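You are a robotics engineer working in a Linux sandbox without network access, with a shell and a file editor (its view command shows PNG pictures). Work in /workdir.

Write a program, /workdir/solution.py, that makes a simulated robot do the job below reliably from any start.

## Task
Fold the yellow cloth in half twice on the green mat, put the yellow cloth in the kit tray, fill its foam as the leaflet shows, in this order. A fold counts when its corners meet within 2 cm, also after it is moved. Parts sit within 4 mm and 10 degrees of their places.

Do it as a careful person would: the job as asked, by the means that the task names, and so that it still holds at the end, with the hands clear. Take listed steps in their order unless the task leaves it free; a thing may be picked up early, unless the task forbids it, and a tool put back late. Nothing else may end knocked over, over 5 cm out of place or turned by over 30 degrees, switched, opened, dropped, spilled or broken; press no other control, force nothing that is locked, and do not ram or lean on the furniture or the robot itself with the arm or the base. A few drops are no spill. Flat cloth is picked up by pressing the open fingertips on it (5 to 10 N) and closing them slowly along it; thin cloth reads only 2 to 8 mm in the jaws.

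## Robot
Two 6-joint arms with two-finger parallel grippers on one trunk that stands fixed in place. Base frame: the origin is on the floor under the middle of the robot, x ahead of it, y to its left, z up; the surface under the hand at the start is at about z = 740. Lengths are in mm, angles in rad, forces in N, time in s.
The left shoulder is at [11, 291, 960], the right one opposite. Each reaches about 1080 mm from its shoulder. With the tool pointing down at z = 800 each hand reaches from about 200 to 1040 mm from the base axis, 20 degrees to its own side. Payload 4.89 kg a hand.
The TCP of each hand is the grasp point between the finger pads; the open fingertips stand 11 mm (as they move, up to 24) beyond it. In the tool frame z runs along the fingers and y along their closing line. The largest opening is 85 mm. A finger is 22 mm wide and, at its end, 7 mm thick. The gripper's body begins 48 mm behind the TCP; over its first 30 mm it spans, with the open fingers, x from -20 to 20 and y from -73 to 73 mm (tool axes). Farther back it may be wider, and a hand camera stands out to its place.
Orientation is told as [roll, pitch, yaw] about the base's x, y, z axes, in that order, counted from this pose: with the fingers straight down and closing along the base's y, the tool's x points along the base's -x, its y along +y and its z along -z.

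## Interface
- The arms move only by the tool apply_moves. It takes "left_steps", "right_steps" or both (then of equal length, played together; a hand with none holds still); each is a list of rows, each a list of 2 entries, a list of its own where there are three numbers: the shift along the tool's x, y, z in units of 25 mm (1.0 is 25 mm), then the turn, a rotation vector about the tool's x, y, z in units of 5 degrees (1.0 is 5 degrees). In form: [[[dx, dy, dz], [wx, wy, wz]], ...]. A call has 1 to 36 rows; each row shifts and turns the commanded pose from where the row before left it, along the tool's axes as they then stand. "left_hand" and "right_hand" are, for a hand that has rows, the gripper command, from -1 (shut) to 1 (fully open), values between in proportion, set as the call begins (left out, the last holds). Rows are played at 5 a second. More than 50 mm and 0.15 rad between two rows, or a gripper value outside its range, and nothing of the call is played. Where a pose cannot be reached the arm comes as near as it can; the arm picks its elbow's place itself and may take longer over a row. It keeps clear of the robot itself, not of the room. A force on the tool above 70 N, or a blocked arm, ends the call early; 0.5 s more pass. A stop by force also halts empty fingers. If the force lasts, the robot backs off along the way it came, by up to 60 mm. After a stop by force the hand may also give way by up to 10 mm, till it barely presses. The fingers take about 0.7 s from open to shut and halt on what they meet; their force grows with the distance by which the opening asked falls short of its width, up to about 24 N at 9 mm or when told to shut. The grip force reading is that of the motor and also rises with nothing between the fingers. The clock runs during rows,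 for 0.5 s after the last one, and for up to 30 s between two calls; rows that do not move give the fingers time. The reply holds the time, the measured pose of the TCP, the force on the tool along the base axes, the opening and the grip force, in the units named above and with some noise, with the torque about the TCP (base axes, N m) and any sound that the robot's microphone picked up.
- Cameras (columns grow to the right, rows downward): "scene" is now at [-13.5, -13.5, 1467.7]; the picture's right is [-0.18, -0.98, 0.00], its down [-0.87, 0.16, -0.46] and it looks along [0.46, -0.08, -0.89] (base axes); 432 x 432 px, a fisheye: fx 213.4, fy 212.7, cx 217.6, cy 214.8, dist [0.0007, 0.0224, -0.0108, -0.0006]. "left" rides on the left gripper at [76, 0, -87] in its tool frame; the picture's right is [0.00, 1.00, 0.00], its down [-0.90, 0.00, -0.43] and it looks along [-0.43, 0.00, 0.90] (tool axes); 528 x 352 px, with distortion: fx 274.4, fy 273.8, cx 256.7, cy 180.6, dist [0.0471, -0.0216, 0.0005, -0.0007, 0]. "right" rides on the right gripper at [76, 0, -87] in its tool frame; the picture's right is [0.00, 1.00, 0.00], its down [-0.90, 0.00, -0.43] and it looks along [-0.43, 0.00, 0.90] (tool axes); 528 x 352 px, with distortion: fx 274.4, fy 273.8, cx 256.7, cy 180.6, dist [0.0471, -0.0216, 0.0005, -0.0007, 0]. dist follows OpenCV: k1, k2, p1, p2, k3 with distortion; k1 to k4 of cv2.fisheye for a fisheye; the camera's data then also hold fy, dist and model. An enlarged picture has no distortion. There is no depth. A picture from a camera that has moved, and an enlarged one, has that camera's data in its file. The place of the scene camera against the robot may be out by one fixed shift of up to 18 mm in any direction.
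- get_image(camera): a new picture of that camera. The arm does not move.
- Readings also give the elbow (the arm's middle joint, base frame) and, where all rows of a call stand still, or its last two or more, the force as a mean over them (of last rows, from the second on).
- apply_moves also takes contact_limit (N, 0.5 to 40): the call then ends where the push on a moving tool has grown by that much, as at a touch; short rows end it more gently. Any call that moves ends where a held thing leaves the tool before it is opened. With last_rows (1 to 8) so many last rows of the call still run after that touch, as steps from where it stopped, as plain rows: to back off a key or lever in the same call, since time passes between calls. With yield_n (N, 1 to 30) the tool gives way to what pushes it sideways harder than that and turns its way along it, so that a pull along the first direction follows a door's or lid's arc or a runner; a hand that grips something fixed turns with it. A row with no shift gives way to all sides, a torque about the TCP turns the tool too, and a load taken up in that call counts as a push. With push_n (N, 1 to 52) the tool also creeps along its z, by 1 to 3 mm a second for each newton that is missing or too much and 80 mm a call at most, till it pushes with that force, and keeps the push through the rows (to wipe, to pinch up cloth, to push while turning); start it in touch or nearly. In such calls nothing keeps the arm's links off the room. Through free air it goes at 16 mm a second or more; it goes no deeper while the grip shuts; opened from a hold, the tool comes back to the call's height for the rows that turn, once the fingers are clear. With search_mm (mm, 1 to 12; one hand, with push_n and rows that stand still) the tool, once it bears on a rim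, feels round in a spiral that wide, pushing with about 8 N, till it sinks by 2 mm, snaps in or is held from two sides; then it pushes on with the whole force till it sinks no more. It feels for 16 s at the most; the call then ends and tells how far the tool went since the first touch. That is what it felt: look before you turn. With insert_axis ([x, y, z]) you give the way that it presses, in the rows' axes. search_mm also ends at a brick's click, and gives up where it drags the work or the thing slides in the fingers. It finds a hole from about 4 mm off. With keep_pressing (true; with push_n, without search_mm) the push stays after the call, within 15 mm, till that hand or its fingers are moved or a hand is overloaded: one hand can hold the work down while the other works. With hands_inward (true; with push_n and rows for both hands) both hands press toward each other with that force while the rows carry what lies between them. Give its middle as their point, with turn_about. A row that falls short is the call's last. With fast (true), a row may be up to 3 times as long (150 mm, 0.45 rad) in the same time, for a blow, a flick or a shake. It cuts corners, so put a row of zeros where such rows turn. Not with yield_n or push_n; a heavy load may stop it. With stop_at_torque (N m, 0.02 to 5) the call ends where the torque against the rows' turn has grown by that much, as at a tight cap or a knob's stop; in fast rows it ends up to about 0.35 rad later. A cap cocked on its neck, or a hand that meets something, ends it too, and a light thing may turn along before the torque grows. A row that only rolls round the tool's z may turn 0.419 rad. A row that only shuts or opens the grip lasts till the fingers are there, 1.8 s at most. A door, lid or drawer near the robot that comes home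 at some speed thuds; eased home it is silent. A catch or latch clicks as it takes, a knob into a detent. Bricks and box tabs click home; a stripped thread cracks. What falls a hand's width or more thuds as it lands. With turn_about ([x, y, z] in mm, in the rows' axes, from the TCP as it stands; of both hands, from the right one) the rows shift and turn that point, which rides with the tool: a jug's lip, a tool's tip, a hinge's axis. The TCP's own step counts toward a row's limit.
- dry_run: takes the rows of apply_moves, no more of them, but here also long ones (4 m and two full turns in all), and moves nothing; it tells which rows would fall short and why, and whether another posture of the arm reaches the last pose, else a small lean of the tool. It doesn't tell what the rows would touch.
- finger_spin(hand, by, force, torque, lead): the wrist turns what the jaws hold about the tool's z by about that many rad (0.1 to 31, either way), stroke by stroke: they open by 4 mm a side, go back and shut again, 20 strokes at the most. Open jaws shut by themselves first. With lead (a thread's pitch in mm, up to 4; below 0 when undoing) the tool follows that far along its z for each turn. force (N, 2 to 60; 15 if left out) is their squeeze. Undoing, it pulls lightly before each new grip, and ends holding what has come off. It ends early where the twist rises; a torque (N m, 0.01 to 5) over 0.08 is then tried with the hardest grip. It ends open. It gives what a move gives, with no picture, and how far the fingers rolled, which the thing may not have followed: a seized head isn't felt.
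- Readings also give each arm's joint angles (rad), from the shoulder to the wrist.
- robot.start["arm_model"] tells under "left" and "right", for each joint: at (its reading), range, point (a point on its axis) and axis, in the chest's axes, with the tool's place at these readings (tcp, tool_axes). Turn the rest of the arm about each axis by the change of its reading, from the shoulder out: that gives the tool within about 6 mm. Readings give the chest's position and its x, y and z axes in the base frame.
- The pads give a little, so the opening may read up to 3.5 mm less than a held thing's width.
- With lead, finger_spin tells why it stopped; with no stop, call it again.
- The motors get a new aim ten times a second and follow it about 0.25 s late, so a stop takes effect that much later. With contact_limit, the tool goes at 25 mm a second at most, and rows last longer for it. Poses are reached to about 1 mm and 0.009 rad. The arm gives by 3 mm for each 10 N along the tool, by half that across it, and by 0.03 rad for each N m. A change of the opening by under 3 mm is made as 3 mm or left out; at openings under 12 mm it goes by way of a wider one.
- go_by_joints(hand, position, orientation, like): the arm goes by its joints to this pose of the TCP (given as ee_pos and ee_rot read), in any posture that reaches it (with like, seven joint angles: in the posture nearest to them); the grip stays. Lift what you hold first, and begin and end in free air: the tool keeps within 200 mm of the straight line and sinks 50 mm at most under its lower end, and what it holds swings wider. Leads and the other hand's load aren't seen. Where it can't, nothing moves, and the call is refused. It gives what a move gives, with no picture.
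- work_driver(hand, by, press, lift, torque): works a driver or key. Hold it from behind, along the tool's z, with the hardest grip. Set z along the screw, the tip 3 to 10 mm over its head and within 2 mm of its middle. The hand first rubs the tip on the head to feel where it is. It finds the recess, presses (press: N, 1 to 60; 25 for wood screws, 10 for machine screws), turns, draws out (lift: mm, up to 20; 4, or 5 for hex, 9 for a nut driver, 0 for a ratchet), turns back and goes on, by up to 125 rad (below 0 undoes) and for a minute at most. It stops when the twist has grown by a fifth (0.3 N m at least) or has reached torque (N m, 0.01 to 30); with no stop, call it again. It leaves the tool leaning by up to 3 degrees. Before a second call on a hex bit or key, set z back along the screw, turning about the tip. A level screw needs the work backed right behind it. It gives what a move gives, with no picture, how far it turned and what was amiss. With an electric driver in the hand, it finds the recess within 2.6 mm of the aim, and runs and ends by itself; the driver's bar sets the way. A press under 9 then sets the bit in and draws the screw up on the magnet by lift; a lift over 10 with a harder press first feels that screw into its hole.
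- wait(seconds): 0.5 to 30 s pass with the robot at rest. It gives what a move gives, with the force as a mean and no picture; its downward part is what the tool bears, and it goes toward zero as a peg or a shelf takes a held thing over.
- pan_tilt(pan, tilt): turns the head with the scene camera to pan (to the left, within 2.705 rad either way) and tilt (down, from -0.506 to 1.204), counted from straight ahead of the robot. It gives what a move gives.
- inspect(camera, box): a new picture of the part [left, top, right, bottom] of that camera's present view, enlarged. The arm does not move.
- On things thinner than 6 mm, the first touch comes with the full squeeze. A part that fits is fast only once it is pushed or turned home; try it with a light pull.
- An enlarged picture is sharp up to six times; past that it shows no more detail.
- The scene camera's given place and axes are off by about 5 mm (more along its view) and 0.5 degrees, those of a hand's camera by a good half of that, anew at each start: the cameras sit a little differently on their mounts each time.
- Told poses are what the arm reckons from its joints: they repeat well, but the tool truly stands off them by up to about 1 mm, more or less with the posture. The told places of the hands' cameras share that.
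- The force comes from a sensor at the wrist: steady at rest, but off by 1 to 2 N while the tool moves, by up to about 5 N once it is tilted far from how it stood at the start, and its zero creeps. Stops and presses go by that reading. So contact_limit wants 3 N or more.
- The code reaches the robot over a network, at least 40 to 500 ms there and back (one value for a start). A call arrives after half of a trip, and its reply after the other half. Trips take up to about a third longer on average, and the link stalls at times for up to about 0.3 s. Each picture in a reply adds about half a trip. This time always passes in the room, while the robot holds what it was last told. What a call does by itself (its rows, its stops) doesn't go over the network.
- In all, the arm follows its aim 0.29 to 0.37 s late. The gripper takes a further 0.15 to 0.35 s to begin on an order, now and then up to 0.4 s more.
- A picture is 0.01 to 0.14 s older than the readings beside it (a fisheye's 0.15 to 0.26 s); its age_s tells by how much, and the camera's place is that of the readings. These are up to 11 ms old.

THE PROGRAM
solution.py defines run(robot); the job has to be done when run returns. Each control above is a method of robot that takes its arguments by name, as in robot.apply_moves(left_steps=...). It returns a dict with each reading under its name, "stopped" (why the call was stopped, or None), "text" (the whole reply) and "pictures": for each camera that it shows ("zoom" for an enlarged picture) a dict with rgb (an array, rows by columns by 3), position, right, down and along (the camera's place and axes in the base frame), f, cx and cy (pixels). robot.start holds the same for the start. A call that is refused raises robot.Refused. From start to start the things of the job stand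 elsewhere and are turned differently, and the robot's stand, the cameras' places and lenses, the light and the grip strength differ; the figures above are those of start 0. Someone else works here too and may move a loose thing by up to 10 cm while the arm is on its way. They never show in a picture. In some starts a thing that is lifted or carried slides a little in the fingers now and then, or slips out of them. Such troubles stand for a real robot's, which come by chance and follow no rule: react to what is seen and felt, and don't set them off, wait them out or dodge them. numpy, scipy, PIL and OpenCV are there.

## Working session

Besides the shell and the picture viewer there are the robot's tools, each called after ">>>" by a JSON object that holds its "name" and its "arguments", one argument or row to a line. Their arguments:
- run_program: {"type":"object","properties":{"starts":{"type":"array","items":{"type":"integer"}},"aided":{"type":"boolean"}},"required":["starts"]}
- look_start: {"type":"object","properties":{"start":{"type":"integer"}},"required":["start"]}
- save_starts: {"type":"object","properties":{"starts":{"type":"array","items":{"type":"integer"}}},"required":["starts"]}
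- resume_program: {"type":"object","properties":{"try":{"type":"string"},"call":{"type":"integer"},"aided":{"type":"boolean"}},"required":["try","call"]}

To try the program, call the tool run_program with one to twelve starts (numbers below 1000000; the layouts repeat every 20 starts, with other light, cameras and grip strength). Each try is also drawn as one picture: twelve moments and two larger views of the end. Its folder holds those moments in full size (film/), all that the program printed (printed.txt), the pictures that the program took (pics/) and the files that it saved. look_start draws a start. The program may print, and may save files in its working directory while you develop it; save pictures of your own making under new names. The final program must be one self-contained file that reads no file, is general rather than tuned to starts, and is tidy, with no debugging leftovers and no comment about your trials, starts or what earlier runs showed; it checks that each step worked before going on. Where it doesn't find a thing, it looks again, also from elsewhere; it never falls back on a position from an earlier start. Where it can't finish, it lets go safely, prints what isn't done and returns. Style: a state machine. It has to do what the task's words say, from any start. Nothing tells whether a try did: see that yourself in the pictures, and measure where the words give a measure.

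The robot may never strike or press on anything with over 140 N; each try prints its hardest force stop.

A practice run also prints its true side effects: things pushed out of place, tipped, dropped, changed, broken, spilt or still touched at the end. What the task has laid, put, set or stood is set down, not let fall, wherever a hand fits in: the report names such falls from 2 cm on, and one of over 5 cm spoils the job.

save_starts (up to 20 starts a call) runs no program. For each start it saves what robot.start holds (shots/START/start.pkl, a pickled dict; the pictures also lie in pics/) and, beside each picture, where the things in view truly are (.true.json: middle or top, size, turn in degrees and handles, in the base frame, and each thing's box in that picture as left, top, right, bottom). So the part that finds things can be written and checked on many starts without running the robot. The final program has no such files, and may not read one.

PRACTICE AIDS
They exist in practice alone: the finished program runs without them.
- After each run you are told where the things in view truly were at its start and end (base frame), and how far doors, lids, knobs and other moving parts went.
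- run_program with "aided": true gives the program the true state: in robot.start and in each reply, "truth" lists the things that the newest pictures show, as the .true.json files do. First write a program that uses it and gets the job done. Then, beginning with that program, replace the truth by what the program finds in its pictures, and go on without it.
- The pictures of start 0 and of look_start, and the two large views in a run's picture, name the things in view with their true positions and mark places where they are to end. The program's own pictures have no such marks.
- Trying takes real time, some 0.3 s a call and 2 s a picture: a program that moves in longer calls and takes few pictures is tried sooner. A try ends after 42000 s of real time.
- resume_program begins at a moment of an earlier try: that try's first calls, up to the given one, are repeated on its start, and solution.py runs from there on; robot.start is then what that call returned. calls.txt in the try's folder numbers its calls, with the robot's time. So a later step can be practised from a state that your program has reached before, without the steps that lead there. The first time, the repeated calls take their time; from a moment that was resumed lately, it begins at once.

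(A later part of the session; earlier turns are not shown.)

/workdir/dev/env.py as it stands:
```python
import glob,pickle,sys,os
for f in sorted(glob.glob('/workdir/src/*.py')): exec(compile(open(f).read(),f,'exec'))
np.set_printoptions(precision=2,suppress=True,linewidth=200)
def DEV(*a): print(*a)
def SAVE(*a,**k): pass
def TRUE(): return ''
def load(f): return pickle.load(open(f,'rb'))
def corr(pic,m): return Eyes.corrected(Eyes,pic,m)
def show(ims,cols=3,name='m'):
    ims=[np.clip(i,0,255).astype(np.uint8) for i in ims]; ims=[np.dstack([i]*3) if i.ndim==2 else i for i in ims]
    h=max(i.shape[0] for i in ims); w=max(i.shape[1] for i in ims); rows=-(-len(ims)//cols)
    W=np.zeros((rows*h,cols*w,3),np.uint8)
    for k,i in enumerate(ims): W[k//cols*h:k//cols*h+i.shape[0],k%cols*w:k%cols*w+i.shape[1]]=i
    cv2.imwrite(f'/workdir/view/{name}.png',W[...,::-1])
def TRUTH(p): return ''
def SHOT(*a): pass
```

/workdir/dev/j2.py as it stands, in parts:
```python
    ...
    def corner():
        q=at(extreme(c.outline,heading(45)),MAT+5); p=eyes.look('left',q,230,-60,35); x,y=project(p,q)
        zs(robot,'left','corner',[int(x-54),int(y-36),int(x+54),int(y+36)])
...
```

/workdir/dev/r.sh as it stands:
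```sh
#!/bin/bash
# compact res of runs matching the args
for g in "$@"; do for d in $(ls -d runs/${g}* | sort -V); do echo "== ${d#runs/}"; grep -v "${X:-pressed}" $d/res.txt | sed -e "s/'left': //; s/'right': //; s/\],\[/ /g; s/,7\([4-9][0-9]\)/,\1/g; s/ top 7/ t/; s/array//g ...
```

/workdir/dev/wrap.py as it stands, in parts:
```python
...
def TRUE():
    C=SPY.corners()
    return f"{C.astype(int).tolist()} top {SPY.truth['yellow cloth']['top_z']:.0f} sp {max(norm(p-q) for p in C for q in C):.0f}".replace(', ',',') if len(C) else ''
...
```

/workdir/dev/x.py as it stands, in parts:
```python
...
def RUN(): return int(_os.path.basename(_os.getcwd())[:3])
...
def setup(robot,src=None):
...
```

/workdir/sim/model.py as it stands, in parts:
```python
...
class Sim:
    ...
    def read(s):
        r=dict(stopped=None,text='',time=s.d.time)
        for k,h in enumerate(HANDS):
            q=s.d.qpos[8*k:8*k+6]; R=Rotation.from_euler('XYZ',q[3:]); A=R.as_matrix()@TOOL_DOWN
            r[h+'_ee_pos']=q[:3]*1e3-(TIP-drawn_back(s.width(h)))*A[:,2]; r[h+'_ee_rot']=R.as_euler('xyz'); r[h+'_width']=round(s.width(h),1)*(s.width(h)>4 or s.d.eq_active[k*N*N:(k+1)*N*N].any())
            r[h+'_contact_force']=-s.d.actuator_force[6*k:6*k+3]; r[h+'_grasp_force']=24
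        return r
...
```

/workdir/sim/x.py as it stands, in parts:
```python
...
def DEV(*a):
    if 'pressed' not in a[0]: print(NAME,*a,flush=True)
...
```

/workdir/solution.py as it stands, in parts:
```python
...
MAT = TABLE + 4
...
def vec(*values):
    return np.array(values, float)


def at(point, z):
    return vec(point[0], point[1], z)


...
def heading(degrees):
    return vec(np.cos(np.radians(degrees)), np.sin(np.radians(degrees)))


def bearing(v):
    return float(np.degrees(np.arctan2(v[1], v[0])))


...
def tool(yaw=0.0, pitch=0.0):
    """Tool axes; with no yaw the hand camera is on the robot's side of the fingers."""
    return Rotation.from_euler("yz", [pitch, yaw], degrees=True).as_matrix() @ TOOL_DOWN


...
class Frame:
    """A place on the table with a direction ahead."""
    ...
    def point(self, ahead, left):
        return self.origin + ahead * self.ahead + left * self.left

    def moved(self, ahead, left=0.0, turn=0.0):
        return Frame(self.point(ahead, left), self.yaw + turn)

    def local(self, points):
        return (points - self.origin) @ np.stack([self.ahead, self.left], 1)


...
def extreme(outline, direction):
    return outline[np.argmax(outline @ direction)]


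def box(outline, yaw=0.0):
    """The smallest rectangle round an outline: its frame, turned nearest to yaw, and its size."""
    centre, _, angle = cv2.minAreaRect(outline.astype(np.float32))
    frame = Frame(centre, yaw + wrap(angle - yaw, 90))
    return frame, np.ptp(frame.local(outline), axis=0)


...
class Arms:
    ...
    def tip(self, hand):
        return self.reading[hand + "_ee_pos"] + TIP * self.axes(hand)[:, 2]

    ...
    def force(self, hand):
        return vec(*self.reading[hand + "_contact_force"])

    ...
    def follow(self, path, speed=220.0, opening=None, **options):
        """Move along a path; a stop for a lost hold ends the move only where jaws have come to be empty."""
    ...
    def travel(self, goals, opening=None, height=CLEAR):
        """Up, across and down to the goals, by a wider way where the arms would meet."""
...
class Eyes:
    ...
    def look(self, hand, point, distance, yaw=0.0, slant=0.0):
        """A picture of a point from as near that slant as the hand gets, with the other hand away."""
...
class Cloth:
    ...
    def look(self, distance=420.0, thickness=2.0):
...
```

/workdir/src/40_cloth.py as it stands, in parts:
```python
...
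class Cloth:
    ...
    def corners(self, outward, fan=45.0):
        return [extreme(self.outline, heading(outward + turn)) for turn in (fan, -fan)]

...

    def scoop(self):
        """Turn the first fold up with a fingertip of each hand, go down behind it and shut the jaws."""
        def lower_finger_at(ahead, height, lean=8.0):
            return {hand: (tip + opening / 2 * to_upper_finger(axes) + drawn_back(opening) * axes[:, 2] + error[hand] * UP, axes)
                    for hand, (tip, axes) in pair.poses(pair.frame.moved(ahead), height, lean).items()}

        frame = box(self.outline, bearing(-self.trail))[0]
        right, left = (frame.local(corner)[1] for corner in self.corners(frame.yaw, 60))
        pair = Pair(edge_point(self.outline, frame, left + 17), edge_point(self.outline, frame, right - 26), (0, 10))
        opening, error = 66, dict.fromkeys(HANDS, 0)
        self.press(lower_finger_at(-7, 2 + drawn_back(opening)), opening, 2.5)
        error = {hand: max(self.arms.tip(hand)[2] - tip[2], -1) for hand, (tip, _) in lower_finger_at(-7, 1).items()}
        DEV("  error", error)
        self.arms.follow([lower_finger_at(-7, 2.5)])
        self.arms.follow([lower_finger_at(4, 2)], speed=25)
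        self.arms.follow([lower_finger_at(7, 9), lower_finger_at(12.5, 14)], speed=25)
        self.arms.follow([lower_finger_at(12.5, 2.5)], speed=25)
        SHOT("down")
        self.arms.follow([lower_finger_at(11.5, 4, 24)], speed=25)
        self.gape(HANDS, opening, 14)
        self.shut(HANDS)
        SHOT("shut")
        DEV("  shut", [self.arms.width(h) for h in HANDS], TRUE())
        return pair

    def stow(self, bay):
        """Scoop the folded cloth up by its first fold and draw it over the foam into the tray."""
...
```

View /workdir/view/m.png

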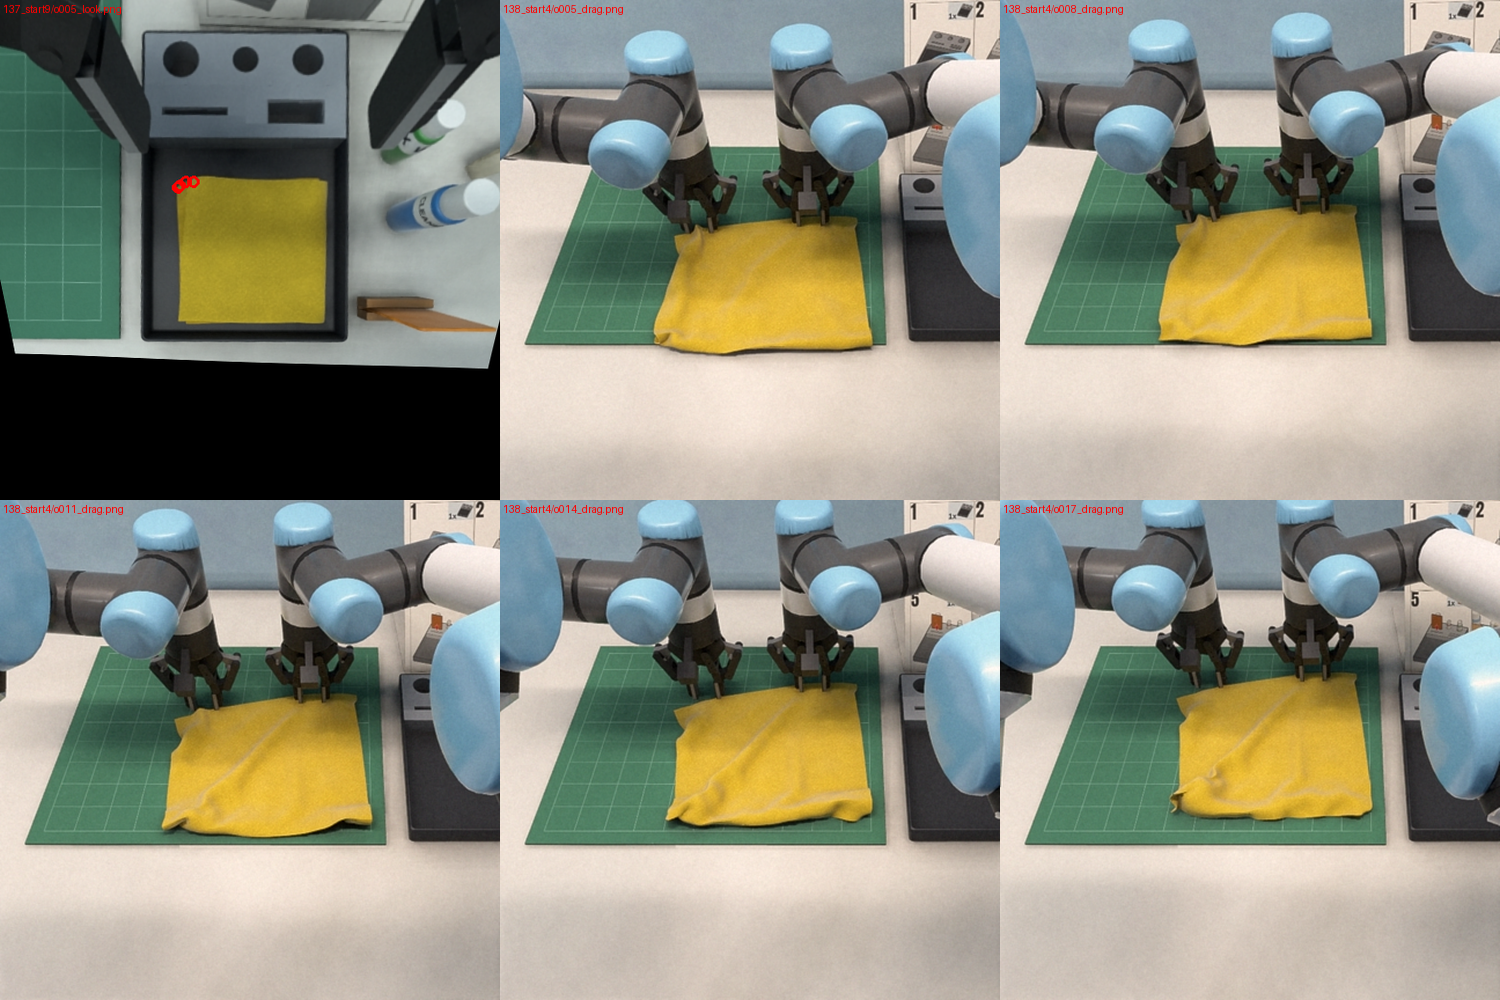

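```bash
cd /workdir
grep "^ *C " runs/137_start9/log.txt | sed -n 5,14p | cut -c1-100
cat > dev/a1.py <<'E'
def run(robot):
    a,e,c,bay,s=setup(robot); c.trail=vec(1,0)
    c.look(300,4)
    for h in (7,6,5,4.5):
        frame=box(c.outline,0)[0]; corner=Frame(extreme(c.outline,heading(45)),frame.yaw); ax=tool(frame.yaw-90)
        P=lambda l,z:{"left":(at(corner.point(-33,l),MAT+z),ax)}
        a.travel(P(-65,35),20,MAT+40)
        a.follow([P(-65,h)],speed=50); DEV('down',a.tip('left')[2]-MAT,TRUE())
        a.follow([P(-45,h)],speed=30); DEV('slid',a.force('left'),TRUE())
        a.follow([P(-45,35)],speed=60); DEV('up',TRUE())
    c.look(300,4)
E
cat src/*.py dev/x.py dev/a1.py dev/wrap.py > solution.py && python3 -c "import solution"
```

```text
     C [[642,-129,745],[642,-137,752],[638,-123,746],[636,-121,745]] top 761 sp 18
     C [[642,-129,745],[642,-137,752],[638,-123,746],[636,-121,745]] top 761 sp 18
     C [[642,-129,745],[642,-137,752],[638,-123,746],[636,-121,745]] top 761 sp 18
     C [[642,-129,745],[642,-137,752],[638,-123,746],[636,-121,745]] top 761 sp 18
     C [[642,-129,745],[642,-137,752],[638,-123,746],[636,-121,745]] top 761 sp 18
     C [[642,-129,745],[642,-137,752],[638,-123,746],[636,-121,745]] top 761 sp 18
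     C [[642,-129,745],[642,-137,752],[638,-123,746],[636,-121,745]] top 761 sp 18
     C [[642,-129,745],[642,-137,752],[638,-123,746],[636,-121,745]] top 761 sp 18
     C [[648,-131,745],[656,-146,746],[643,-125,747],[643,-122,745]] top 763 sp 27
```

>>> {"name": "resume_program", "arguments": {
  "try": "134_start9",
  "call": 138,
  "aided": true
}}

```text
start 9: the program ran to its end; ended at 342 s after 24 calls; force stops 0; side effects: none; picture: runs/139_start9/film.png
truly, at the start (base frame, mm): yellow cloth middle [674.0, 271.0, 758.0], its own corners [[657.0, 314.0, 748.0], [591.0, 285.0, 745.0], [753.0, 163.0, 745.0], [802.0, 311.0, 745.0]], 33% lying open; green mat top [675.0, 180.0, 744.0], turned 90.0 degrees; kit tray top [580.0, -190.0, 744.0], turned -90.0 degrees; blue spray bottle middle [605.0, -358.0, 789.0], turned -51.0 degrees; red primer bottle middle [350.0, -285.0, 774.0], turned 3.0 degrees; green wax tube middle [674.0, -349.0, 780.0], turned 54.0 degrees; pocket squeegee middle [509.0, -345.0, 789.0], turned -90.0 degrees; felt block middle [663.0, -451.0, 770.0], turned -61.0 degrees; cleaning kit leaflet middle [897.0, -355.0, 873.0], turned -91.0 degrees; kit tray middle [630.0, -190.0, 755.0], turned -90.0 degrees
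truly, at the end (base frame, mm): yellow cloth middle [576.0, -166.0, 749.0], its own corners [[628.0, -95.0, 745.0], [625.0, -95.0, 759.0], [625.0, -94.0, 750.0], [622.0, -94.0, 745.0]], 25% lying open; kit tray top [580.0, -190.0, 744.0], turned -90.0 degrees; blue spray bottle middle [605.0, -358.0, 789.0], turned -51.0 degrees; red primer bottle middle [350.0, -285.0, 774.0], turned 3.0 degrees; green wax tube middle [674.0, -349.0, 780.0], turned 54.0 degrees; pocket squeegee middle [509.0, -345.0, 789.0], turned -90.0 degrees; felt block middle [663.0, -451.0, 770.0], turned -61.0 degrees; kit tray middle [630.0, -190.0, 755.0], turned -90.0 degrees; cleaning kit leaflet middle [897.0, -355.0, 873.0], turned -91.0 degrees
```

```bash
cd /workdir && dev/r.sh 139
```

```text
== 139_start9
5 look 23303 155. 157. 0.0 642,-129,45 642,-137,52 638,-123,46 636,-121,45 t61 sp 18
7 down 6.8 642,-129,45 642,-137,52 638,-123,46 636,-121,45 t61 sp 18
8 slid 0. -0.1 0. 641,-123,45 640,-125,50 638,-118,46 636,-116,45 t61 sp 11
9 up 641,-124,45 639,-126,50 637,-118,46 636,-116,45 t60 sp 12
11 down 6.7 641,-124,45 639,-126,50 637,-118,46 636,-116,45 t60 sp 12
12 slid -0.4 -0.5 0.5 632,-104,45 631,-107,51 628,-99,46 626,-97,45 t60 sp 13
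13 up 632,-104,45 631,-107,51 628,-99,46 626,-98,45 t60 sp 12
15 down 5.3 632,-104,45 631,-107,51 628,-99,46 626,-98,45 t60 sp 12
16 slid 0. 0.1 0.8 628,-94,45 625,-97,55 624,-94,47 623,-94,45 t66 sp 11
17 up 628,-94,45 625,-97,54 624,-94,47 623,-94,45 t65 sp 10
19 down 4.6 628,-94,45 625,-97,54 624,-94,47 623,-94,45 t65 sp 10
20 slid -0.4 -0.1 0.3 628,-95,46 625,-94,59 625,-94,50 622,-94,45 t74 sp 14
21 up 628,-95,45 625,-95,59 625,-94,50 622,-94,45 t73 sp 14
24 look 22788 156. 156. 17.0 628,-95,45 625,-95,59 625,-94,50 622,-94,45 t73 sp 14
```

```bash
cd /workdir
python3 - <<'E'
p='src/40_cloth.py'; s=open(p).read()
s=s.replace('''    def scoop(self):''','''    def brush(self, length, height):
        """Stroke the top layer lightly toward the open side, which draws it tight round the second fold."""
        frame = box(self.outline, bearing(self.trail))[0]
        start = Frame(self.corners(frame.yaw)[0], frame.yaw).moved(-35, -45 - length, 82)
        path = [{"left": (at(start.point(run, 0), MAT + z), tool(frame.yaw - 90))}
                for run, z in ((0, 35), (0, height), (length, height), (length, 35))]
        self.arms.travel(path[0], 20, MAT + 50)
        for poses, speed in zip(path[1:], (50, 30, 60)):
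            self.arms.follow([poses], speed)
        self.look(300, 4)

    def scoop(self):''')
open(p,'w').write(s)
E
cat > dev/a1.py <<'E'
def run(robot):
    a,e,c,bay,s=setup(robot); c.trail=vec(1,0)
    c.look(300,4)
    c.brush(28,5)
    c.stow(bay)
    c.brush(18,6.5)
E
cat src/*.py dev/x.py dev/a1.py dev/wrap.py > solution.py && python3 -c "import solution"
```

```text
(no output)
```

>>> {"name": "resume_program", "arguments": {
  "try": "134_start3",
  "call": 123,
  "aided": true
}}

```text
start 3: the program ran to its end; ended at 347 s after 43 calls; force stops 0; side effects: none; picture: runs/140_start3/film.png
truly, at the start (base frame, mm): yellow cloth middle [759.0, 264.0, 759.0], its own corners [[721.0, 332.0, 761.0], [681.0, 264.0, 745.0], [849.0, 171.0, 746.0], [891.0, 317.0, 745.0]], 32% lying open; green mat top [725.0, 180.0, 744.0], turned 90.0 degrees; kit tray top [630.0, -190.0, 744.0], turned -90.0 degrees; blue spray bottle middle [647.0, -431.0, 789.0], turned -131.0 degrees; red primer bottle middle [664.0, -379.0, 774.0], turned -6.0 degrees; green wax tube middle [808.0, -374.0, 780.0], turned 58.0 degrees; pocket squeegee middle [559.0, -345.0, 789.0], turned -90.0 degrees; felt block middle [470.0, -422.0, 770.0], turned -134.0 degrees; kit tray middle [680.0, -190.0, 755.0], turned -90.0 degrees
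truly, at the end (base frame, mm): yellow cloth middle [621.0, -188.0, 748.0], its own corners [[693.0, -128.0, 745.0], [683.0, -122.0, 749.0], [689.0, -110.0, 745.0], [688.0, -120.0, 745.0]], 27% lying open; green mat top [725.0, 180.0, 744.0], turned 90.0 degrees; kit tray top [630.0, -190.0, 744.0], turned -90.0 degrees; blue spray bottle middle [647.0, -431.0, 789.0], turned -131.0 degrees; red primer bottle middle [664.0, -379.0, 774.0], turned -6.0 degrees; green wax tube middle [808.0, -374.0, 780.0], turned 58.0 degrees; pocket squeegee middle [559.0, -345.0, 789.0], turned -90.0 degrees; felt block middle [470.0, -422.0, 770.0], turned -134.0 degrees; kit tray middle [680.0, -190.0, 755.0], turned -90.0 degrees; cleaning kit leaflet middle [984.0, -285.0, 873.0], turned -90.0 degrees
```

>>> {"name": "resume_program", "arguments": {
  "try": "134_start7",
  "call": 125,
  "aided": true
}}

```text
start 7: the program ran to its end; ended at 349 s after 44 calls; force stops 0; side effects: none; picture: runs/141_start7/film.png
truly, at the start (base frame, mm): yellow cloth middle [765.0, 146.0, 757.0], its own corners [[730.0, 194.0, 753.0], [685.0, 139.0, 745.0], [878.0, 97.0, 745.0], [870.0, 256.0, 746.0]], 40% lying open; green mat top [775.0, 130.0, 744.0], turned 90.0 degrees; kit tray top [680.0, -240.0, 744.0], turned -90.0 degrees; blue spray bottle middle [670.0, -499.0, 789.0], turned -94.0 degrees; red primer bottle middle [824.0, -427.0, 774.0], turned 78.0 degrees; green wax tube middle [504.0, -442.0, 780.0], turned 160.0 degrees; pocket squeegee middle [609.0, -395.0, 789.0], turned -90.0 degrees; felt block middle [756.0, -433.0, 770.0], turned 24.0 degrees; kit tray middle [730.0, -240.0, 755.0], turned -90.0 degrees
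truly, at the end (base frame, mm): yellow cloth middle [669.0, -244.0, 749.0], its own corners [[739.0, -178.0, 745.0], [732.0, -183.0, 750.0], [733.0, -164.0, 745.0], [738.0, -173.0, 746.0]], 26% lying open; green mat top [775.0, 130.0, 744.0], turned 90.0 degrees; kit tray top [680.0, -240.0, 744.0], turned -90.0 degrees; blue spray bottle middle [670.0, -499.0, 789.0], turned -94.0 degrees; red primer bottle middle [824.0, -427.0, 774.0], turned 78.0 degrees; green wax tube middle [504.0, -442.0, 780.0], turned 160.0 degrees; pocket squeegee middle [609.0, -395.0, 789.0], turned -90.0 degrees; felt block middle [756.0, -433.0, 770.0], turned 24.0 degrees; kit tray middle [730.0, -240.0, 755.0], turned -90.0 degrees; cleaning kit leaflet middle [1034.0, -335.0, 873.0], turned -90.0 degrees
```

```bash
cd /workdir && cat src/45_shapes.py src/50_kit.py; cat dev/p2.py
```

```text
# ---------------------------------------------------------- rigid things

Place = namedtuple("Place", "centre axes")


def turned(*degrees):
    return Rotation.from_rotvec(degrees, degrees=True).as_matrix()


def prism(size, *levels):
    """The corners of an upright bar at some levels; equal sides make it round."""
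    if size[0] == size[1]:
        section = [size[0] / 2 * heading(angle) for angle in range(0, 360, 15)]
    else:
        section = [(x * size[0] / 2, y * size[1] / 2) for x, y in product((1, -1), repeat=2)]
    return np.array([at(point, z) for point in section for z in levels])


class Part(namedtuple("Part", "name size hue depth grip seat hole")):
    """size: thickness, width, height; hue, depth: of its colour against the table's;
    grip: how far down the fingertips take it; seat, hole: its hole's place in the tray, and size."""

    @property
    def is_round(self):
        return self.size[0] == self.size[1]

    @property
    def pieces(self):
        """Convex pieces whose outlines show in a picture, each with whether it has the part's colour."""
        top = self.size[2] / 2
        if not self.is_round:
            return [(prism(self.size, -top, top), True)]
        cap, shoulder = 0.8 * vec(*self.size), 0.53 * top
        return [(prism(self.size, -top, shoulder), True), (prism(cap, shoulder, top), False)]

    def balls(self, place):
        thickness, width, height = self.size
        spots = product(np.linspace(-1, 1, int(width / max(thickness, 10))) * (width - thickness) / 2,
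                        np.linspace(-1, 1, 9) * (height / 2 - thickness / 4))
        return np.array([[*(place.centre + place.axes @ vec(0, y, z)), thickness / 2] for y, z in spots])


# In the leaflet's order.
PARTS = (Part("blue spray bottle", (32, 32, 98), 141, 0.35, 42, (122.4, 62.6), (35, 35)),
         Part("red primer bottle", (22, 22, 68), 0, 0.20, 30, (122.4, 0.5), (25, 25)),
         Part("green wax tube", (27, 27, 80), -133, 0.22, 36, (122.4, -60.0), (31, 31)),
         Part("pocket squeegee", (2, 58, 90), -56, 0.70, 26, (72.0, 49.3), (7, 63)),
         Part("felt block", (18, 50, 60), -75, 0.08, 18, (72.4, -48.5), (23, 55)))


def chroma(rgb):
    r, g, b = np.log(np.array(channels(rgb)) + 8)
    return np.stack([r - g, b - g], -1)


class View:
    """A picture made ready for fitting shapes to it."""

    def __init__(self, picture, white):
        self.picture = picture
        self.chroma = chroma(picture["rgb"]) - np.float32(white)
        grey = cv2.GaussianBlur(np.log(picture["rgb"].mean(2, np.float32) + 20), (0, 0), 0.8)
        dx, dy = self.slopes(np.dstack([grey, 1.5 * self.chroma]))
        edges = np.dstack([(dx * dx - dy * dy).sum(2), (2 * dx * dy).sum(2)])   # by doubled angle
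        strength = np.sqrt(np.linalg.norm(edges, axis=2, keepdims=True)) + 1e-6
        self.edges = edges / strength / (strength + 0.03)

    @staticmethod
    def slopes(image):
        return [cv2.Sobel(image, cv2.CV_32F, order, 1 - order, scale=0.125) for order in (1, 0)]

    def tint(self, part):
        """How much each pixel has a part's colour, from 0 to 1."""
        along, across = (self.chroma @ np.float32(heading(part.hue + turn)) for turn in (0, 90))
        depth = np.interp(along / part.depth, (0.3, 1, 3, 5), (0, 1, 1, 0))
        return np.float32(depth * np.clip(2 - np.abs(across) / (0.015 + 0.17 * np.abs(along)), 0, 1))

    def blobs(self, part, points):
        """How much more the part's colour shows at some points than round them, and which of them are in sight."""
        tint = self.tint(part)
        size = self.picture["f"] * part.size[1] / norm(points.mean((0, 1)) - self.picture["position"])
        inner, outer = (cv2.GaussianBlur(tint, (0, 0), size * share) for share in (0.2, 0.7))
        values, seen = sample(dict(self.picture, rgb=inner - outer), points)
        return np.sqrt(np.maximum(values, 0)) * seen, seen

    def field(self, part, blur):
        tint = self.tint(part) if part else np.zeros_like(self.edges[..., 0])
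        return cv2.GaussianBlur(np.dstack([self.edges, *self.slopes(tint)]), (0, 0), blur)

    def support(self, field, pieces, centres, axes):
        """How well the picture bears out the pieces' outlines at each of some nearly equal places."""
        points, weights = [], []
        for corners, coloured in pieces:
            pixels = project(self.picture, centres[0] + corners @ axes[0].T)
            hull = cv2.convexHull(np.float32(pixels), returnPoints=False).ravel()
            for a, b in zip(hull, np.roll(hull, -1)):
                length, (x, y) = norm(pixels[b] - pixels[a]), left_of(unit(pixels[b] - pixels[a]))
                count = int(length / 5) + 1
                points.append(np.linspace(corners[a], corners[b], 2 * count + 1)[1::2])
                weights += [length / count * vec(x * x - y * y, 2 * x * y, coloured * x, coloured * y, 1)] * count
        placed = centres[:, None] + np.concatenate(points) @ axes.transpose(0, 2, 1)
        values, seen = sample(dict(self.picture, rgb=field), placed)
        weights = np.array(weights)
        return ((values * weights[:, :4]).sum(2) * seen).sum(1) / weights[:, 4].sum()


def fit(views, pieces, guesses, part=None):
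    """The (score, place) at which the pieces' outlines fit the views best.

    A guess is a place with how far it may be off: along the base's axes, and about its own.
    """
    random = np.random.default_rng(0)
    results = [(0.0, *guess) for guess in guesses]
    for blur, shares, kept in ((2.5, (1, 0.6, 0.4), 4), (1.2, (0.3, 0.2, 0.12), 2), (0.6, (0.08, 0.05, 0.03), 1)):
        fields = [view.field(part, blur) for view in views]
        for share, index in product(shares, range(len(results))):
            _, place, doubt = results[index]
            steps = np.insert(random.uniform(-share, share, (250, 6)) * doubt, 0, 0, axis=0)
            centres, axes = place.centre + steps[:, :3], place.axes @ turned(*steps[:, 3:])
            scores = np.mean([view.support(field, pieces, centres, axes) for view, field in zip(views, fields)], 0)
            results[index] = scores.max(), Place(centres[scores.argmax()], axes[scores.argmax()]), doubt
        results = sorted(results, key=lambda result: -result[0])[:kept]
    return results[0][:2]


def likely_spots(views, part, centre, half, count):
    """The points round a centre at which the views agree most on the part's colour."""
    line = np.arange(-half, half, 4.0)
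    grid = np.stack(np.meshgrid(centre[0] + line, centre[1] + line, TABLE + np.arange(2, 80, 7), indexing="ij"), -1)
    values, seen = np.sum([view.blobs(part, grid.reshape(len(line), -1, 3)) for view in views], 0)
    volume = ((values / np.maximum(seen, 2.5)) ** 2).reshape(grid.shape[:3])
    plan = volume.max(2) + volume.mean(2)
    spots = []
    for _ in range(count):
        cell = np.unravel_index(plan.argmax(), plan.shape)
        spots.append(grid[cell][volume[cell].argmax()])
        plan[np.linalg.norm(grid[..., 0, :2] - spots[-1][:2], axis=2) < 35] = 0
    return spots


def guesses_near(part, spot):
    """Guesses for a part near a spot: standing on the table, or any way it may have fallen."""
    thickness, width, height = part.size
    yaws = [0] if part.is_round else range(-90, 90, 30)
    in_holder = thickness < 5
    on_table = at(spot, TABLE + 4 * in_holder + height / 2)
    spin = 0 if part.is_round else 15
    for yaw in yaws:
        yield Place(on_table, turned(0, 0, yaw)), (14, 14, 0, 0, 4 * in_holder, spin)
        if not in_holder:
            yield Place(on_table + 20 * UP, turned(0, 0, yaw)), (12, 12, 10, 6, 6, spin)
    if spot[2] < FOAM + width:
        for yaw in range(0, 360 if part.is_round else 180, 30):
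            axes = turned(0, 0, yaw) @ turned(0, 90, 0)
            for along in (0.3 * height, -0.1 * height) if part.is_round else (0,):
                yield Place(spot + along * axes[:, 2], axes), (10, 10, 8, 15, 12, spin)


# --------------------------------------------------------------------- kit

Grasp = namedtuple("Grasp", "tip axes width")


class Kit:
    """The tray, and filling its foam."""

    HAND = "right"
    BAY = -50.0         # the middle of the cloth's bay, from the tray's
    FOAM_BLOCK = 97.0

    def __init__(self, arms, eyes):
        self.arms, self.eyes = arms, eyes
        self.tray = None
        self.white = None       # the table's colour in the hand's pictures
        self.places = {}        # where each part was last seen
        self.seated = []

    def look(self, point, distance, yaw=0.0, slant=0.0):
        return View(self.eyes.look(self.HAND, point, distance, yaw, slant), self.white)

    def find_tray(self, near):
        """Find the tray roughly by its dark bay, and the wall beyond it."""
        bay = self.eyes.survey(tray_dark, 20000, near.origin)
        plan = Plan(self.eyes.look(self.HAND, at(bay - (0, 90), TABLE), 430), bay, 500, TABLE, 2.0)
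        strip = np.median(chroma(plan.rgb)[200:300], 0)
        self.white = np.median(strip[90:180], 0)
        self.arms.body.wall = plan.origin[1] + plan.step * max(np.flatnonzero(
            np.linalg.norm(strip[:130] - self.white, axis=1) > 0.12), default=0) - 10
        outlines = plan.outlines(tray_dark(plan.rgb) & plan.seen, 20000)
        if not outlines:
            raise StepFailed("the tray is not in sight")
        frame = box(min(outlines, key=lambda outline: norm(centroid(outline) - bay)), near.yaw)[0]
        self.tray = frame.moved(-self.BAY)
        DEV("rough tray", bay, self.tray.origin, self.tray.yaw, self.arms.body.wall)

    def measure_tray(self):
        """Fit the outlines of the foam and its holes; tells the view."""
        pieces = [(prism(part.hole, 0) + at(part.seat, 0), False) for part in PARTS if part not in self.seated]
        pieces += [(prism((101, 196), 0) + (self.FOAM_BLOCK, 0, 0), False), (prism((300, 200), 0), False)]
        for distance, shifts, turns in ((250, (-8, 8), (0,)), (400, range(-96, 97, 16), (-10, 0, 10)), (250, (-8, 8), (0,))):
            view = self.look(at(self.tray.point(80, 0), FOAM), distance, 0, 25)
            guesses = [(Place(at(self.tray.point(x, y), FOAM), turned(0, 0, self.tray.yaw + turn)), (8, 8, 0, 0, 0, 4))
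                       for x, y, turn in product(shifts, shifts, turns)]
            score, place = fit([view], pieces, guesses)
            DEV("tray", round(score, 2), place.centre, bearing(place.axes[:, 0]))
            if score > 0.3:
                self.tray = Frame(place.centre[:2], bearing(place.axes[:, 0]))
                if len(turns) == 1:
                    return view
        raise StepFailed("the tray's foam is not in sight")

    def seat(self, part):
        return Place(at(self.tray.point(*part.seat), MAT + part.size[2] / 2), turned(0, 0, self.tray.yaw))

    def check(self, part):
        """See that a part stands in its hole."""
        view, seat = self.measure_tray(), self.seat(part)
        shoulder = seat.centre + seat.axes @ vec(-part.size[0] / 2, 0, 0.22 * part.size[2] if part.is_round else part.size[2] / 2 - 8)
        DEV("check", part.name, view.blobs(part, shoulder[None, None])[0].item(), TRUTH(part))
        if view.blobs(part, shoulder[None, None])[0] < 0.22:
            raise StepFailed(f"the {part.name} is not in its hole")
        self.places[part] = seat
        self.seated.append(part)

    def survey(self, parts, shift):
        """Look over the table round the tray from four sides."""
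        views = [self.look(at(self.tray.point(ahead, left + shift), TABLE), 420, yaw, 20)
                 for ahead, left, yaw in ((-170, -150, -70), (40, -190, -100), (40, -190, 100), (-170, -150, 70))]
        for part in parts:
            spots = likely_spots(views, part, self.tray.point(-70, -130 + shift), 320, 3)
            score, self.places[part] = fit(views, part.pieces, [guess for spot in spots for guess in guesses_near(part, spot)], part)
            DEV("survey", part.name, round(score, 2), self.places[part].centre)

    def find(self, part):
        """Look closely at a part where it was last seen, and search for it if it is not there."""
        for shift in (None, 0, 130, 300):
            if shift is not None:
                self.survey([other for other in PARTS if other == part or not (shift or other in self.seated)], shift)
            if part in self.places:
                aim = self.places[part].centre
                views = [self.look(aim, 240, yaw, 28) for yaw in (-85, 0, 85)]
                spots = likely_spots(views, part, aim, 110, 2)
                score, place = fit(views, part.pieces, [guess for spot in spots for guess in guesses_near(part, spot)], part)
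                DEV("find", part.name, round(score, 2), place.centre, place.axes[:, 2].round(2).tolist(), TRUTH(part))
                if score > 0.42:
                    self.places[part] = place
                    return
        raise StepFailed(f"the {part.name} is not in sight")

    def awkwardness(self, part, grasp, play):
        """How much the hand leans, and crowds the table, the tray, the other parts and the leaflet behind the tray."""
        tip, axes, width = grasp
        if axes[2, 2] > -0.55 or not self.arms.can_stand(self.HAND, tip - 50 * axes[:, 2], axes):
            return np.inf
        fingers = [[*(tip + axes @ vec(0, side * ((width + play) / 2 + out), -back)), radius]
                   for side in (1, -1) for out, back, radius in ((2, 8, 9), (3, 28, 11), (17, 52, 15))]
        balls = np.concatenate([fingers, self.arms.body.balls(self.HAND, tip, axes)])
        (ahead, left), (z, radius) = self.tray.local(balls[:, :2]).T, balls[:, 2:].T
        outside = np.maximum(np.abs(ahead) - 150, np.abs(left) - 100)
        in_bay = 95 - np.maximum(np.abs(ahead - self.BAY), np.abs(left))
        from_tray = np.hypot(np.maximum(np.maximum(outside, in_bay), 0), np.maximum(z - FOAM, 0))
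        from_leaflet = 0.84 * (165 - ahead) + 0.54 * (z - TABLE)
        rooms = [(gaps - radius).min() for gaps in (z - TABLE + 10, from_tray + 10, from_leaflet)]
        rooms += [room(balls, other.balls(place)) for other, place in self.places.items() if other != part]
        numbers = self.arms.body.numbers(self.HAND, tip, axes)
        lean = norm(numbers[4:])
        return lean + lean ** 2 / 100 + abs(numbers[3]) / 50 + width / 10 + sum(max(0, 20 - gap) ** 2 / 8 for gap in rooms)

    def plan(self, part):
        """The best grasp of a part where it is, and the same grasp with the part in its hole."""
        centre, axes = self.places[part]
        seat, spot = self.seat(part), (part.size[2] / 2 - part.grip) * UP
        turns = range(0, 360, 15 if part.is_round else 90)
        ends_up = [axes] if part.is_round else [axes, axes @ turned(180, 0, 0)]
        plans = []
        for pitch, width in product(range(-55, 56, 5), set(part.size[:2])):
            holds = [tool(turn, pitch) for turn in turns if part.size[turn % 180 == 0] == width]
            picks = [Grasp(centre + end_up @ spot, end_up @ hold, width) for end_up in ends_up for hold in holds]
            picks = [pick for pick in picks if abs(pick.axes[2, 1]) < (0.13 if part.is_round else 0.5)]
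            puts = [Grasp(seat.centre + spot, seat.axes @ hold, width) for hold in holds]
            if picks:
                costs = [self.awkwardness(part, pick, 16) for pick in picks], [self.awkwardness(part, put, 8) for put in puts]
                plans.append((sum(map(min, costs)), picks[np.argmin(costs[0])], puts[np.argmin(costs[1])]))
        cost, pick, put = min(plans, key=lambda plan: plan[0], default=(np.inf, None, None))
        if cost == np.inf:
            raise StepFailed(f"the hand cannot get at the {part.name}")
        DEV("plan", round(cost), [self.arms.body.numbers(self.HAND, *g[:2])[3:].round() for g in (pick, put)], pick.width)
        return pick, put

    def feel_toward(self, tip):
        """Move the fingertips toward a point, till they touch."""
        self.arms.follow([{self.HAND: (tip, self.arms.axes(self.HAND))}], speed=25, contact_limit=4)

    def take(self, part, grasp):
        tip, axes, width = grasp
        hand, lies = self.HAND, self.places[part].axes[2, 2] < 0.7
        self.arms.travel({hand: (tip - (part.grip + 15) * axes[:, 2], axes)}, width + (9 if lies else 16), HOVER)
        self.feel_toward(tip - (part.size[0] if lies else 0) * axes[:, 2] / 2 + (10 if lies else 0) * UP)
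        if lies:
            self.feel_toward(tip)
        if norm(self.arms.tip(hand) - tip) > 10:
            raise StepFailed(f"something is in the way to the {part.name}")
        self.arms.rest([hand], 1, 0)
        DEV("took", self.arms.width(hand), self.arms.tip(hand) - tip, self.arms.force(hand), TRUTH(part))
        if abs(self.arms.width(hand) - width) > min(4, width / 2):
            raise StepFailed(f"the {part.name} is not in the fingers")

    def carry(self, part, tip, axes):
        """Lift the held part over the others and take it to over a pose, keeping it from over the cloth."""
        hand = self.HAND
        start, held = self.arms.tip(hand), self.arms.axes(hand)
        height = HOVER + part.size[2] - part.grip
        ahead, left = self.tray.local(start[:2])
        corners = [self.tray.point(x, min(left, -150)) for x in (ahead, 50)] if ahead < 50 else []
        self.arms.shift([hand], 30 * UP, speed=60)
        self.arms.follow([{hand: pose} for pose in ((at(start, height), held), *((at(point, height), axes) for point in (*corners, tip)),
                                                    (tip + 50 * UP, axes))])

    def insert(self, part, tip):
        """Lower the held part into its hole, feeling round if it comes down on the rim."""
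        hand = self.HAND
        across = self.arms.axes(hand)[:, 1]
        for x, y in ((0, 0), (2.5, 0), (-2.5, 0), (0, 2), (0, -2), (5, 0), (-5, 0), (7.5, 0), (-7.5, 0)):
            goal = tip + x * np.cross(across, UP) + y * across
            if x or y:
                self.arms.follow([{hand: (at(point, self.arms.tip(hand)[2] + 5), self.arms.axes(hand))}
                                  for point in (self.arms.tip(hand), goal)], speed=30)
            self.feel_toward(goal - 3 * UP)
            DEV("down", x, y, self.arms.tip(hand) - tip)
            if self.arms.tip(hand)[2] - tip[2] < FOAM - MAT - 5:
                return
        raise StepFailed(f"the {part.name} does not go into its hole")

    def let_go(self):
        hand = self.HAND
        self.arms.rest([hand], 1, np.clip(self.arms.width(hand) + 9, 13, FULL_OPEN))
        tip, axes = self.arms.tip(hand) - 50 * self.arms.axes(hand)[:, 2], self.arms.axes(hand)
        self.arms.follow([{hand: (point, axes)} for point in (tip, at(tip, max(tip[2], HOVER)))], speed=120)

    def put_in(self, part):
        self.find(part)
        pick, put = self.plan(part)
        try:
            self.take(part, pick)
            taken = self.arms.tip(self.HAND)
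            goal = put.tip + put.axes @ pick.axes.T @ (taken - pick.tip)
            self.carry(part, goal, put.axes)
            try:
                self.insert(part, goal)
            except HoldLost:
                raise
            except StepFailed:
                self.carry(part, taken, pick.axes)
                self.feel_toward(taken)
                raise
        finally:
            self.let_go()
        self.check(part)


def run(robot):
    a=Arms(robot); e=Eyes(robot,a); k=Kit(a,e); s=int(_os.getcwd().split('start')[-1])
    m=e.survey(mat_green,40000); e.calibrate('right',m+vec(-100,-150))
    k.find_tray(Frame(m,0)); k.measure_tray()
    drops={PARTS[s%5],PARTS[(s//5+s+2)%5]}; carry=k.carry
    def dropping(part,tip,axes):
        if part in drops:
            drops.remove(part); a.shift(['right'],(60+s%3*25)*UP); a.shift(['right'],vec(25 if s%2 else -25,-12*(s%3),0))
            with suppress(HoldLost): a.follow([{'right':(a.tip('right')+vec(30,0,0),leaned(a.axes('right'),heading(s*50),22))}])
            a.rest(['right'],5,70); raise HoldLost('dropped')
        carry(part,tip,axes)
    k.carry=dropping
    for p in PARTS:
        for _ in range(4):
            try: k.put_in(p); break
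            except StepFailed as x: DEV('FAIL',x)
```

```bash
cd /workdir && dev/r.sh 140 141
```

```text
== 140_start3
5 look 22850 156. 153. 0.0 707,263,45 700,231,54 706,262,47 708,259,47 t65 sp 34
12 look 22875 157. 153. 0.0 707,263,45 703,262,50 710,268,46 708,260,47 t66 sp 10
19 error -0.33165507511387204, 1.3192739103169515
28 shut 3.1, 2.9 708,262,45 705,257,51 710,267,46 708,259,47 t78 sp 12
30 hangs 3.1, 2.4 817,-135,90 827,-130,813 815,-118,804 820,-124,801 top 937 sp 26
31 laid 692,-138,45 683,-140,50 689,-120,45 688,-130,45 t72 sp 21
36 look 23364 156. 159. -1.2 693,-138,45 684,-140,50 690,-120,45 688,-130,45 t66 sp 21
43 look 23290 158. 157. 0.8951737284660339 693,-128,45 683,-122,49 689,-110,45 688,-120,45 t65 sp 18
== 141_start7
5 look 22459 157. 152. -2.2 762,247,45 760,225,50 761,238,48 765,244,46 t67 sp 23
12 look 22535 156. 151. 0.0 761,247,46 756,251,48 757,252,45 764,245,47 t68 sp 10
18 error -0.23821050938249755, 1.0514637369496995
29 shut 3.6, 3.9 761,247,45 755,242,51 758,255,45 764,245,46 t87 sp 15
31 hangs 3.6, 2.3 881,-184,92 885,-190,811 880,-169,805 881,-178,96 top 937 sp 22
32 laid 741,-184,45 734,-194,51 736,-170,45 741,-179,46 t78 sp 25
37 look 23166 157. 160. 0.0 741,-184,45 733,-194,51 736,-170,45 740,-179,46 t68 sp 25
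44 look 23198 158. 160. 3.1 739,-178,45 732,-183,50 733,-164,45 738,-173,46 t68 sp 20
```

```bash
cd /workdir
cat > dev/a1.py <<'E'
def run(robot):
    a,e,c,bay,s=setup(robot); c.trail=vec(1,0)
    c.look(300,4)
    c.brush(*((28,5) if RUN()==142 else (24,7.5)))
    c.stow(bay.moved(0,17))
    for over in (14,10):
        gap=95-bay.local(c.corners(0)[0])[1]; DEV('gap',gap)
        c.brush(gap+over,7)
E
cat src/*.py dev/x.py dev/a1.py dev/wrap.py > solution.py && python3 -c "import solution"
```

```text
(no output)
```

>>> {"name": "resume_program", "arguments": {
  "try": "134_start7",
  "call": 125,
  "aided": true
}}

```text
start 7: the program ran to its end; ended at 363 s after 51 calls; force stops 0; side effects: none; picture: runs/142_start7/film.png
truly, at the start (base frame, mm): yellow cloth middle [765.0, 146.0, 757.0], its own corners [[730.0, 194.0, 753.0], [685.0, 139.0, 745.0], [878.0, 97.0, 745.0], [870.0, 256.0, 746.0]], 40% lying open; green mat top [775.0, 130.0, 744.0], turned 90.0 degrees; kit tray top [680.0, -240.0, 744.0], turned -90.0 degrees; blue spray bottle middle [670.0, -499.0, 789.0], turned -94.0 degrees; red primer bottle middle [824.0, -427.0, 774.0], turned 78.0 degrees; green wax tube middle [504.0, -442.0, 780.0], turned 160.0 degrees; pocket squeegee middle [609.0, -395.0, 789.0], turned -90.0 degrees; felt block middle [756.0, -433.0, 770.0], turned 24.0 degrees; kit tray middle [730.0, -240.0, 755.0], turned -90.0 degrees
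truly, at the end (base frame, mm): yellow cloth middle [670.0, -230.0, 749.0], its own corners [[739.0, -167.0, 745.0], [731.0, -165.0, 750.0], [734.0, -148.0, 745.0], [739.0, -161.0, 746.0]], 27% lying open; green mat top [775.0, 130.0, 744.0], turned 90.0 degrees; kit tray top [680.0, -240.0, 744.0], turned -90.0 degrees; blue spray bottle middle [670.0, -499.0, 789.0], turned -94.0 degrees; red primer bottle middle [824.0, -427.0, 774.0], turned 78.0 degrees; green wax tube middle [504.0, -442.0, 780.0], turned 160.0 degrees; pocket squeegee middle [609.0, -395.0, 789.0], turned -90.0 degrees; felt block middle [756.0, -433.0, 770.0], turned 24.0 degrees; kit tray middle [730.0, -240.0, 755.0], turned -90.0 degrees; cleaning kit leaflet middle [1034.0, -335.0, 873.0], turned -90.0 degrees
```

>>> {"name": "resume_program", "arguments": {
  "try": "134_start7",
  "call": 125,
  "aided": true
}}

```text
start 7: the program ran to its end; ended at 360 s after 50 calls; force stops 0; side effects: none; picture: runs/143_start7/film.png
truly, at the start (base frame, mm): yellow cloth middle [765.0, 146.0, 757.0], its own corners [[730.0, 194.0, 753.0], [685.0, 139.0, 745.0], [878.0, 97.0, 745.0], [870.0, 256.0, 746.0]], 40% lying open; green mat top [775.0, 130.0, 744.0], turned 90.0 degrees; kit tray top [680.0, -240.0, 744.0], turned -90.0 degrees; blue spray bottle middle [670.0, -499.0, 789.0], turned -94.0 degrees; red primer bottle middle [824.0, -427.0, 774.0], turned 78.0 degrees; green wax tube middle [504.0, -442.0, 780.0], turned 160.0 degrees; pocket squeegee middle [609.0, -395.0, 789.0], turned -90.0 degrees; felt block middle [756.0, -433.0, 770.0], turned 24.0 degrees; kit tray middle [730.0, -240.0, 755.0], turned -90.0 degrees
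truly, at the end (base frame, mm): yellow cloth middle [672.0, -224.0, 748.0], its own corners [[739.0, -155.0, 745.0], [738.0, -165.0, 751.0], [737.0, -150.0, 747.0], [739.0, -152.0, 746.0]], 26% lying open; green mat top [775.0, 130.0, 744.0], turned 90.0 degrees; kit tray top [680.0, -240.0, 744.0], turned -90.0 degrees; blue spray bottle middle [670.0, -499.0, 789.0], turned -94.0 degrees; red primer bottle middle [824.0, -427.0, 774.0], turned 78.0 degrees; green wax tube middle [504.0, -442.0, 780.0], turned 160.0 degrees; pocket squeegee middle [609.0, -395.0, 789.0], turned -90.0 degrees; felt block middle [756.0, -433.0, 770.0], turned 24.0 degrees; kit tray middle [730.0, -240.0, 755.0], turned -90.0 degrees; cleaning kit leaflet middle [1034.0, -335.0, 873.0], turned -90.0 degrees
```

>>> {"name": "resume_program", "arguments": {
  "try": "134_start3",
  "call": 123,
  "aided": true
}}

```text
start 3: the program ran to its end; ended at 366 s after 52 calls; force stops 0; side effects: none; picture: runs/144_start3/film.png
truly, at the start (base frame, mm): yellow cloth middle [759.0, 264.0, 759.0], its own corners [[721.0, 332.0, 761.0], [681.0, 264.0, 745.0], [849.0, 171.0, 746.0], [891.0, 317.0, 745.0]], 32% lying open; green mat top [725.0, 180.0, 744.0], turned 90.0 degrees; kit tray top [630.0, -190.0, 744.0], turned -90.0 degrees; blue spray bottle middle [647.0, -431.0, 789.0], turned -131.0 degrees; red primer bottle middle [664.0, -379.0, 774.0], turned -6.0 degrees; green wax tube middle [808.0, -374.0, 780.0], turned 58.0 degrees; pocket squeegee middle [559.0, -345.0, 789.0], turned -90.0 degrees; felt block middle [470.0, -422.0, 770.0], turned -134.0 degrees; kit tray middle [680.0, -190.0, 755.0], turned -90.0 degrees
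truly, at the end (base frame, mm): yellow cloth middle [618.0, -181.0, 748.0], its own corners [[692.0, -123.0, 745.0], [682.0, -120.0, 750.0], [689.0, -106.0, 746.0], [687.0, -110.0, 745.0]], 26% lying open; green mat top [725.0, 180.0, 744.0], turned 90.0 degrees; kit tray top [630.0, -190.0, 744.0], turned -90.0 degrees; blue spray bottle middle [647.0, -431.0, 789.0], turned -131.0 degrees; red primer bottle middle [664.0, -379.0, 774.0], turned -6.0 degrees; green wax tube middle [808.0, -374.0, 780.0], turned 58.0 degrees; pocket squeegee middle [559.0, -345.0, 789.0], turned -90.0 degrees; felt block middle [470.0, -422.0, 770.0], turned -134.0 degrees; kit tray middle [680.0, -190.0, 755.0], turned -90.0 degrees; cleaning kit leaflet middle [984.0, -285.0, 873.0], turned -90.0 degrees
```

```bash
cd /workdir && X="pressed\|error\|laid" dev/r.sh 142 143 144; cat > dev/crop.py <<'E'
import sys,cv2,numpy as np
cols=int(sys.argv[1]); half=int(sys.argv[2]); w=int(sys.argv[3]); I=[]
for f in sys.argv[4:]:
    i=cv2.resize(cv2.imread(f)[260-half:260+half,260-half:260+half],(w,w),interpolation=cv2.INTER_CUBIC); cv2.putText(i,f[5:-9],(3,12),0,.4,(255,255,255),1); I.append(i)
I+=[I[0]*0]*(-len(I)%cols); cv2.imwrite('view/m.png',np.vstack([np.hstack(I[i:i+cols]) for i in range(0,len(I),cols)]))
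E
python3 dev/crop.py 5 115 300 runs/14[234]_*/o*look.png
```

```text
== 142_start7
5 look 22446 156. 152. -2.2 762,247,45 760,225,50 761,238,48 765,244,46 t67 sp 23
12 look 22722 157. 153. 0.0 761,247,45 758,250,49 758,260,45 764,245,46 t67 sp 16
29 shut 3.9, 3.9 761,247,45 757,244,50 758,260,45 764,245,46 t83 sp 17
31 hangs 3.6, 2.3 875,-171,94 881,-172,816 874,-150,810 873,-164,99 top 940 sp 26
37 look 23096 152. 165. 3.6 740,-171,45 731,-178,51 736,-152,45 740,-165,46 t70 sp 27
37 gap 9.0
44 look 23055 153. 164. 4.1 740,-169,45 732,-170,50 735,-150,45 739,-163,46 t71 sp 21
44 gap 8.4
51 look 23041 154. 162. 4.5 739,-167,45 731,-165,50 734,-148,45 739,-161,46 t72 sp 20
== 143_start7
5 look 22421 156. 152. -1.9 762,247,45 760,225,50 761,238,48 765,244,46 t67 sp 23
12 look 22354 156. 150. -0.5208511352539062 762,247,45 757,240,50 760,247,47 765,244,46 t68 sp 10
28 shut 3.6, 2.9 761,247,45 757,240,50 760,246,47 765,244,46 t69 sp 10
30 hangs 3.6, 2.1 862,-162,93 874,-162,813 867,-151,807 861,-153,801 top 938 sp 23
36 look 23335 157. 155. 0.0 741,-160,45 740,-170,51 739,-155,47 741,-156,46 t67 sp 16
36 gap 12.0
43 look 23338 158. 155. 0.6030911803245544 740,-158,45 739,-168,51 738,-153,47 740,-154,46 t67 sp 16
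43 gap 10.4
50 look 23333 157. 155. 1.8 739,-155,45 738,-165,51 737,-150,47 739,-152,46 t67 sp 16
== 144_start3
5 look 22844 156. 153. 0.0 707,263,45 700,231,54 706,262,47 708,259,47 t65 sp 34
12 look 22988 157. 153. 0.0 707,263,45 705,253,52 710,268,46 708,259,47 t66 sp 17
30 shut 3.1, 2.4 709,257,45 704,243,53 710,260,47 709,254,47 t79 sp 19
32 hangs 3.1, 1.9 822,-123,94 834,-125,816 820,-104,807 823,-108,803 top 940 sp 27
38 look 23726 154. 165. 0.0 692,-126,45 683,-137,53 690,-109,46 688,-114,45 t67 sp 30
38 gap 14.0
45 look 23798 155. 164. 0.4696269929409027 692,-123,45 684,-127,51 689,-106,46 687,-111,45 t67 sp 22
45 gap 11.4
52 look 23388 155. 160. 0.86152583360672 692,-123,45 682,-120,50 689,-106,46 687,-110,45 t66 sp 17
```

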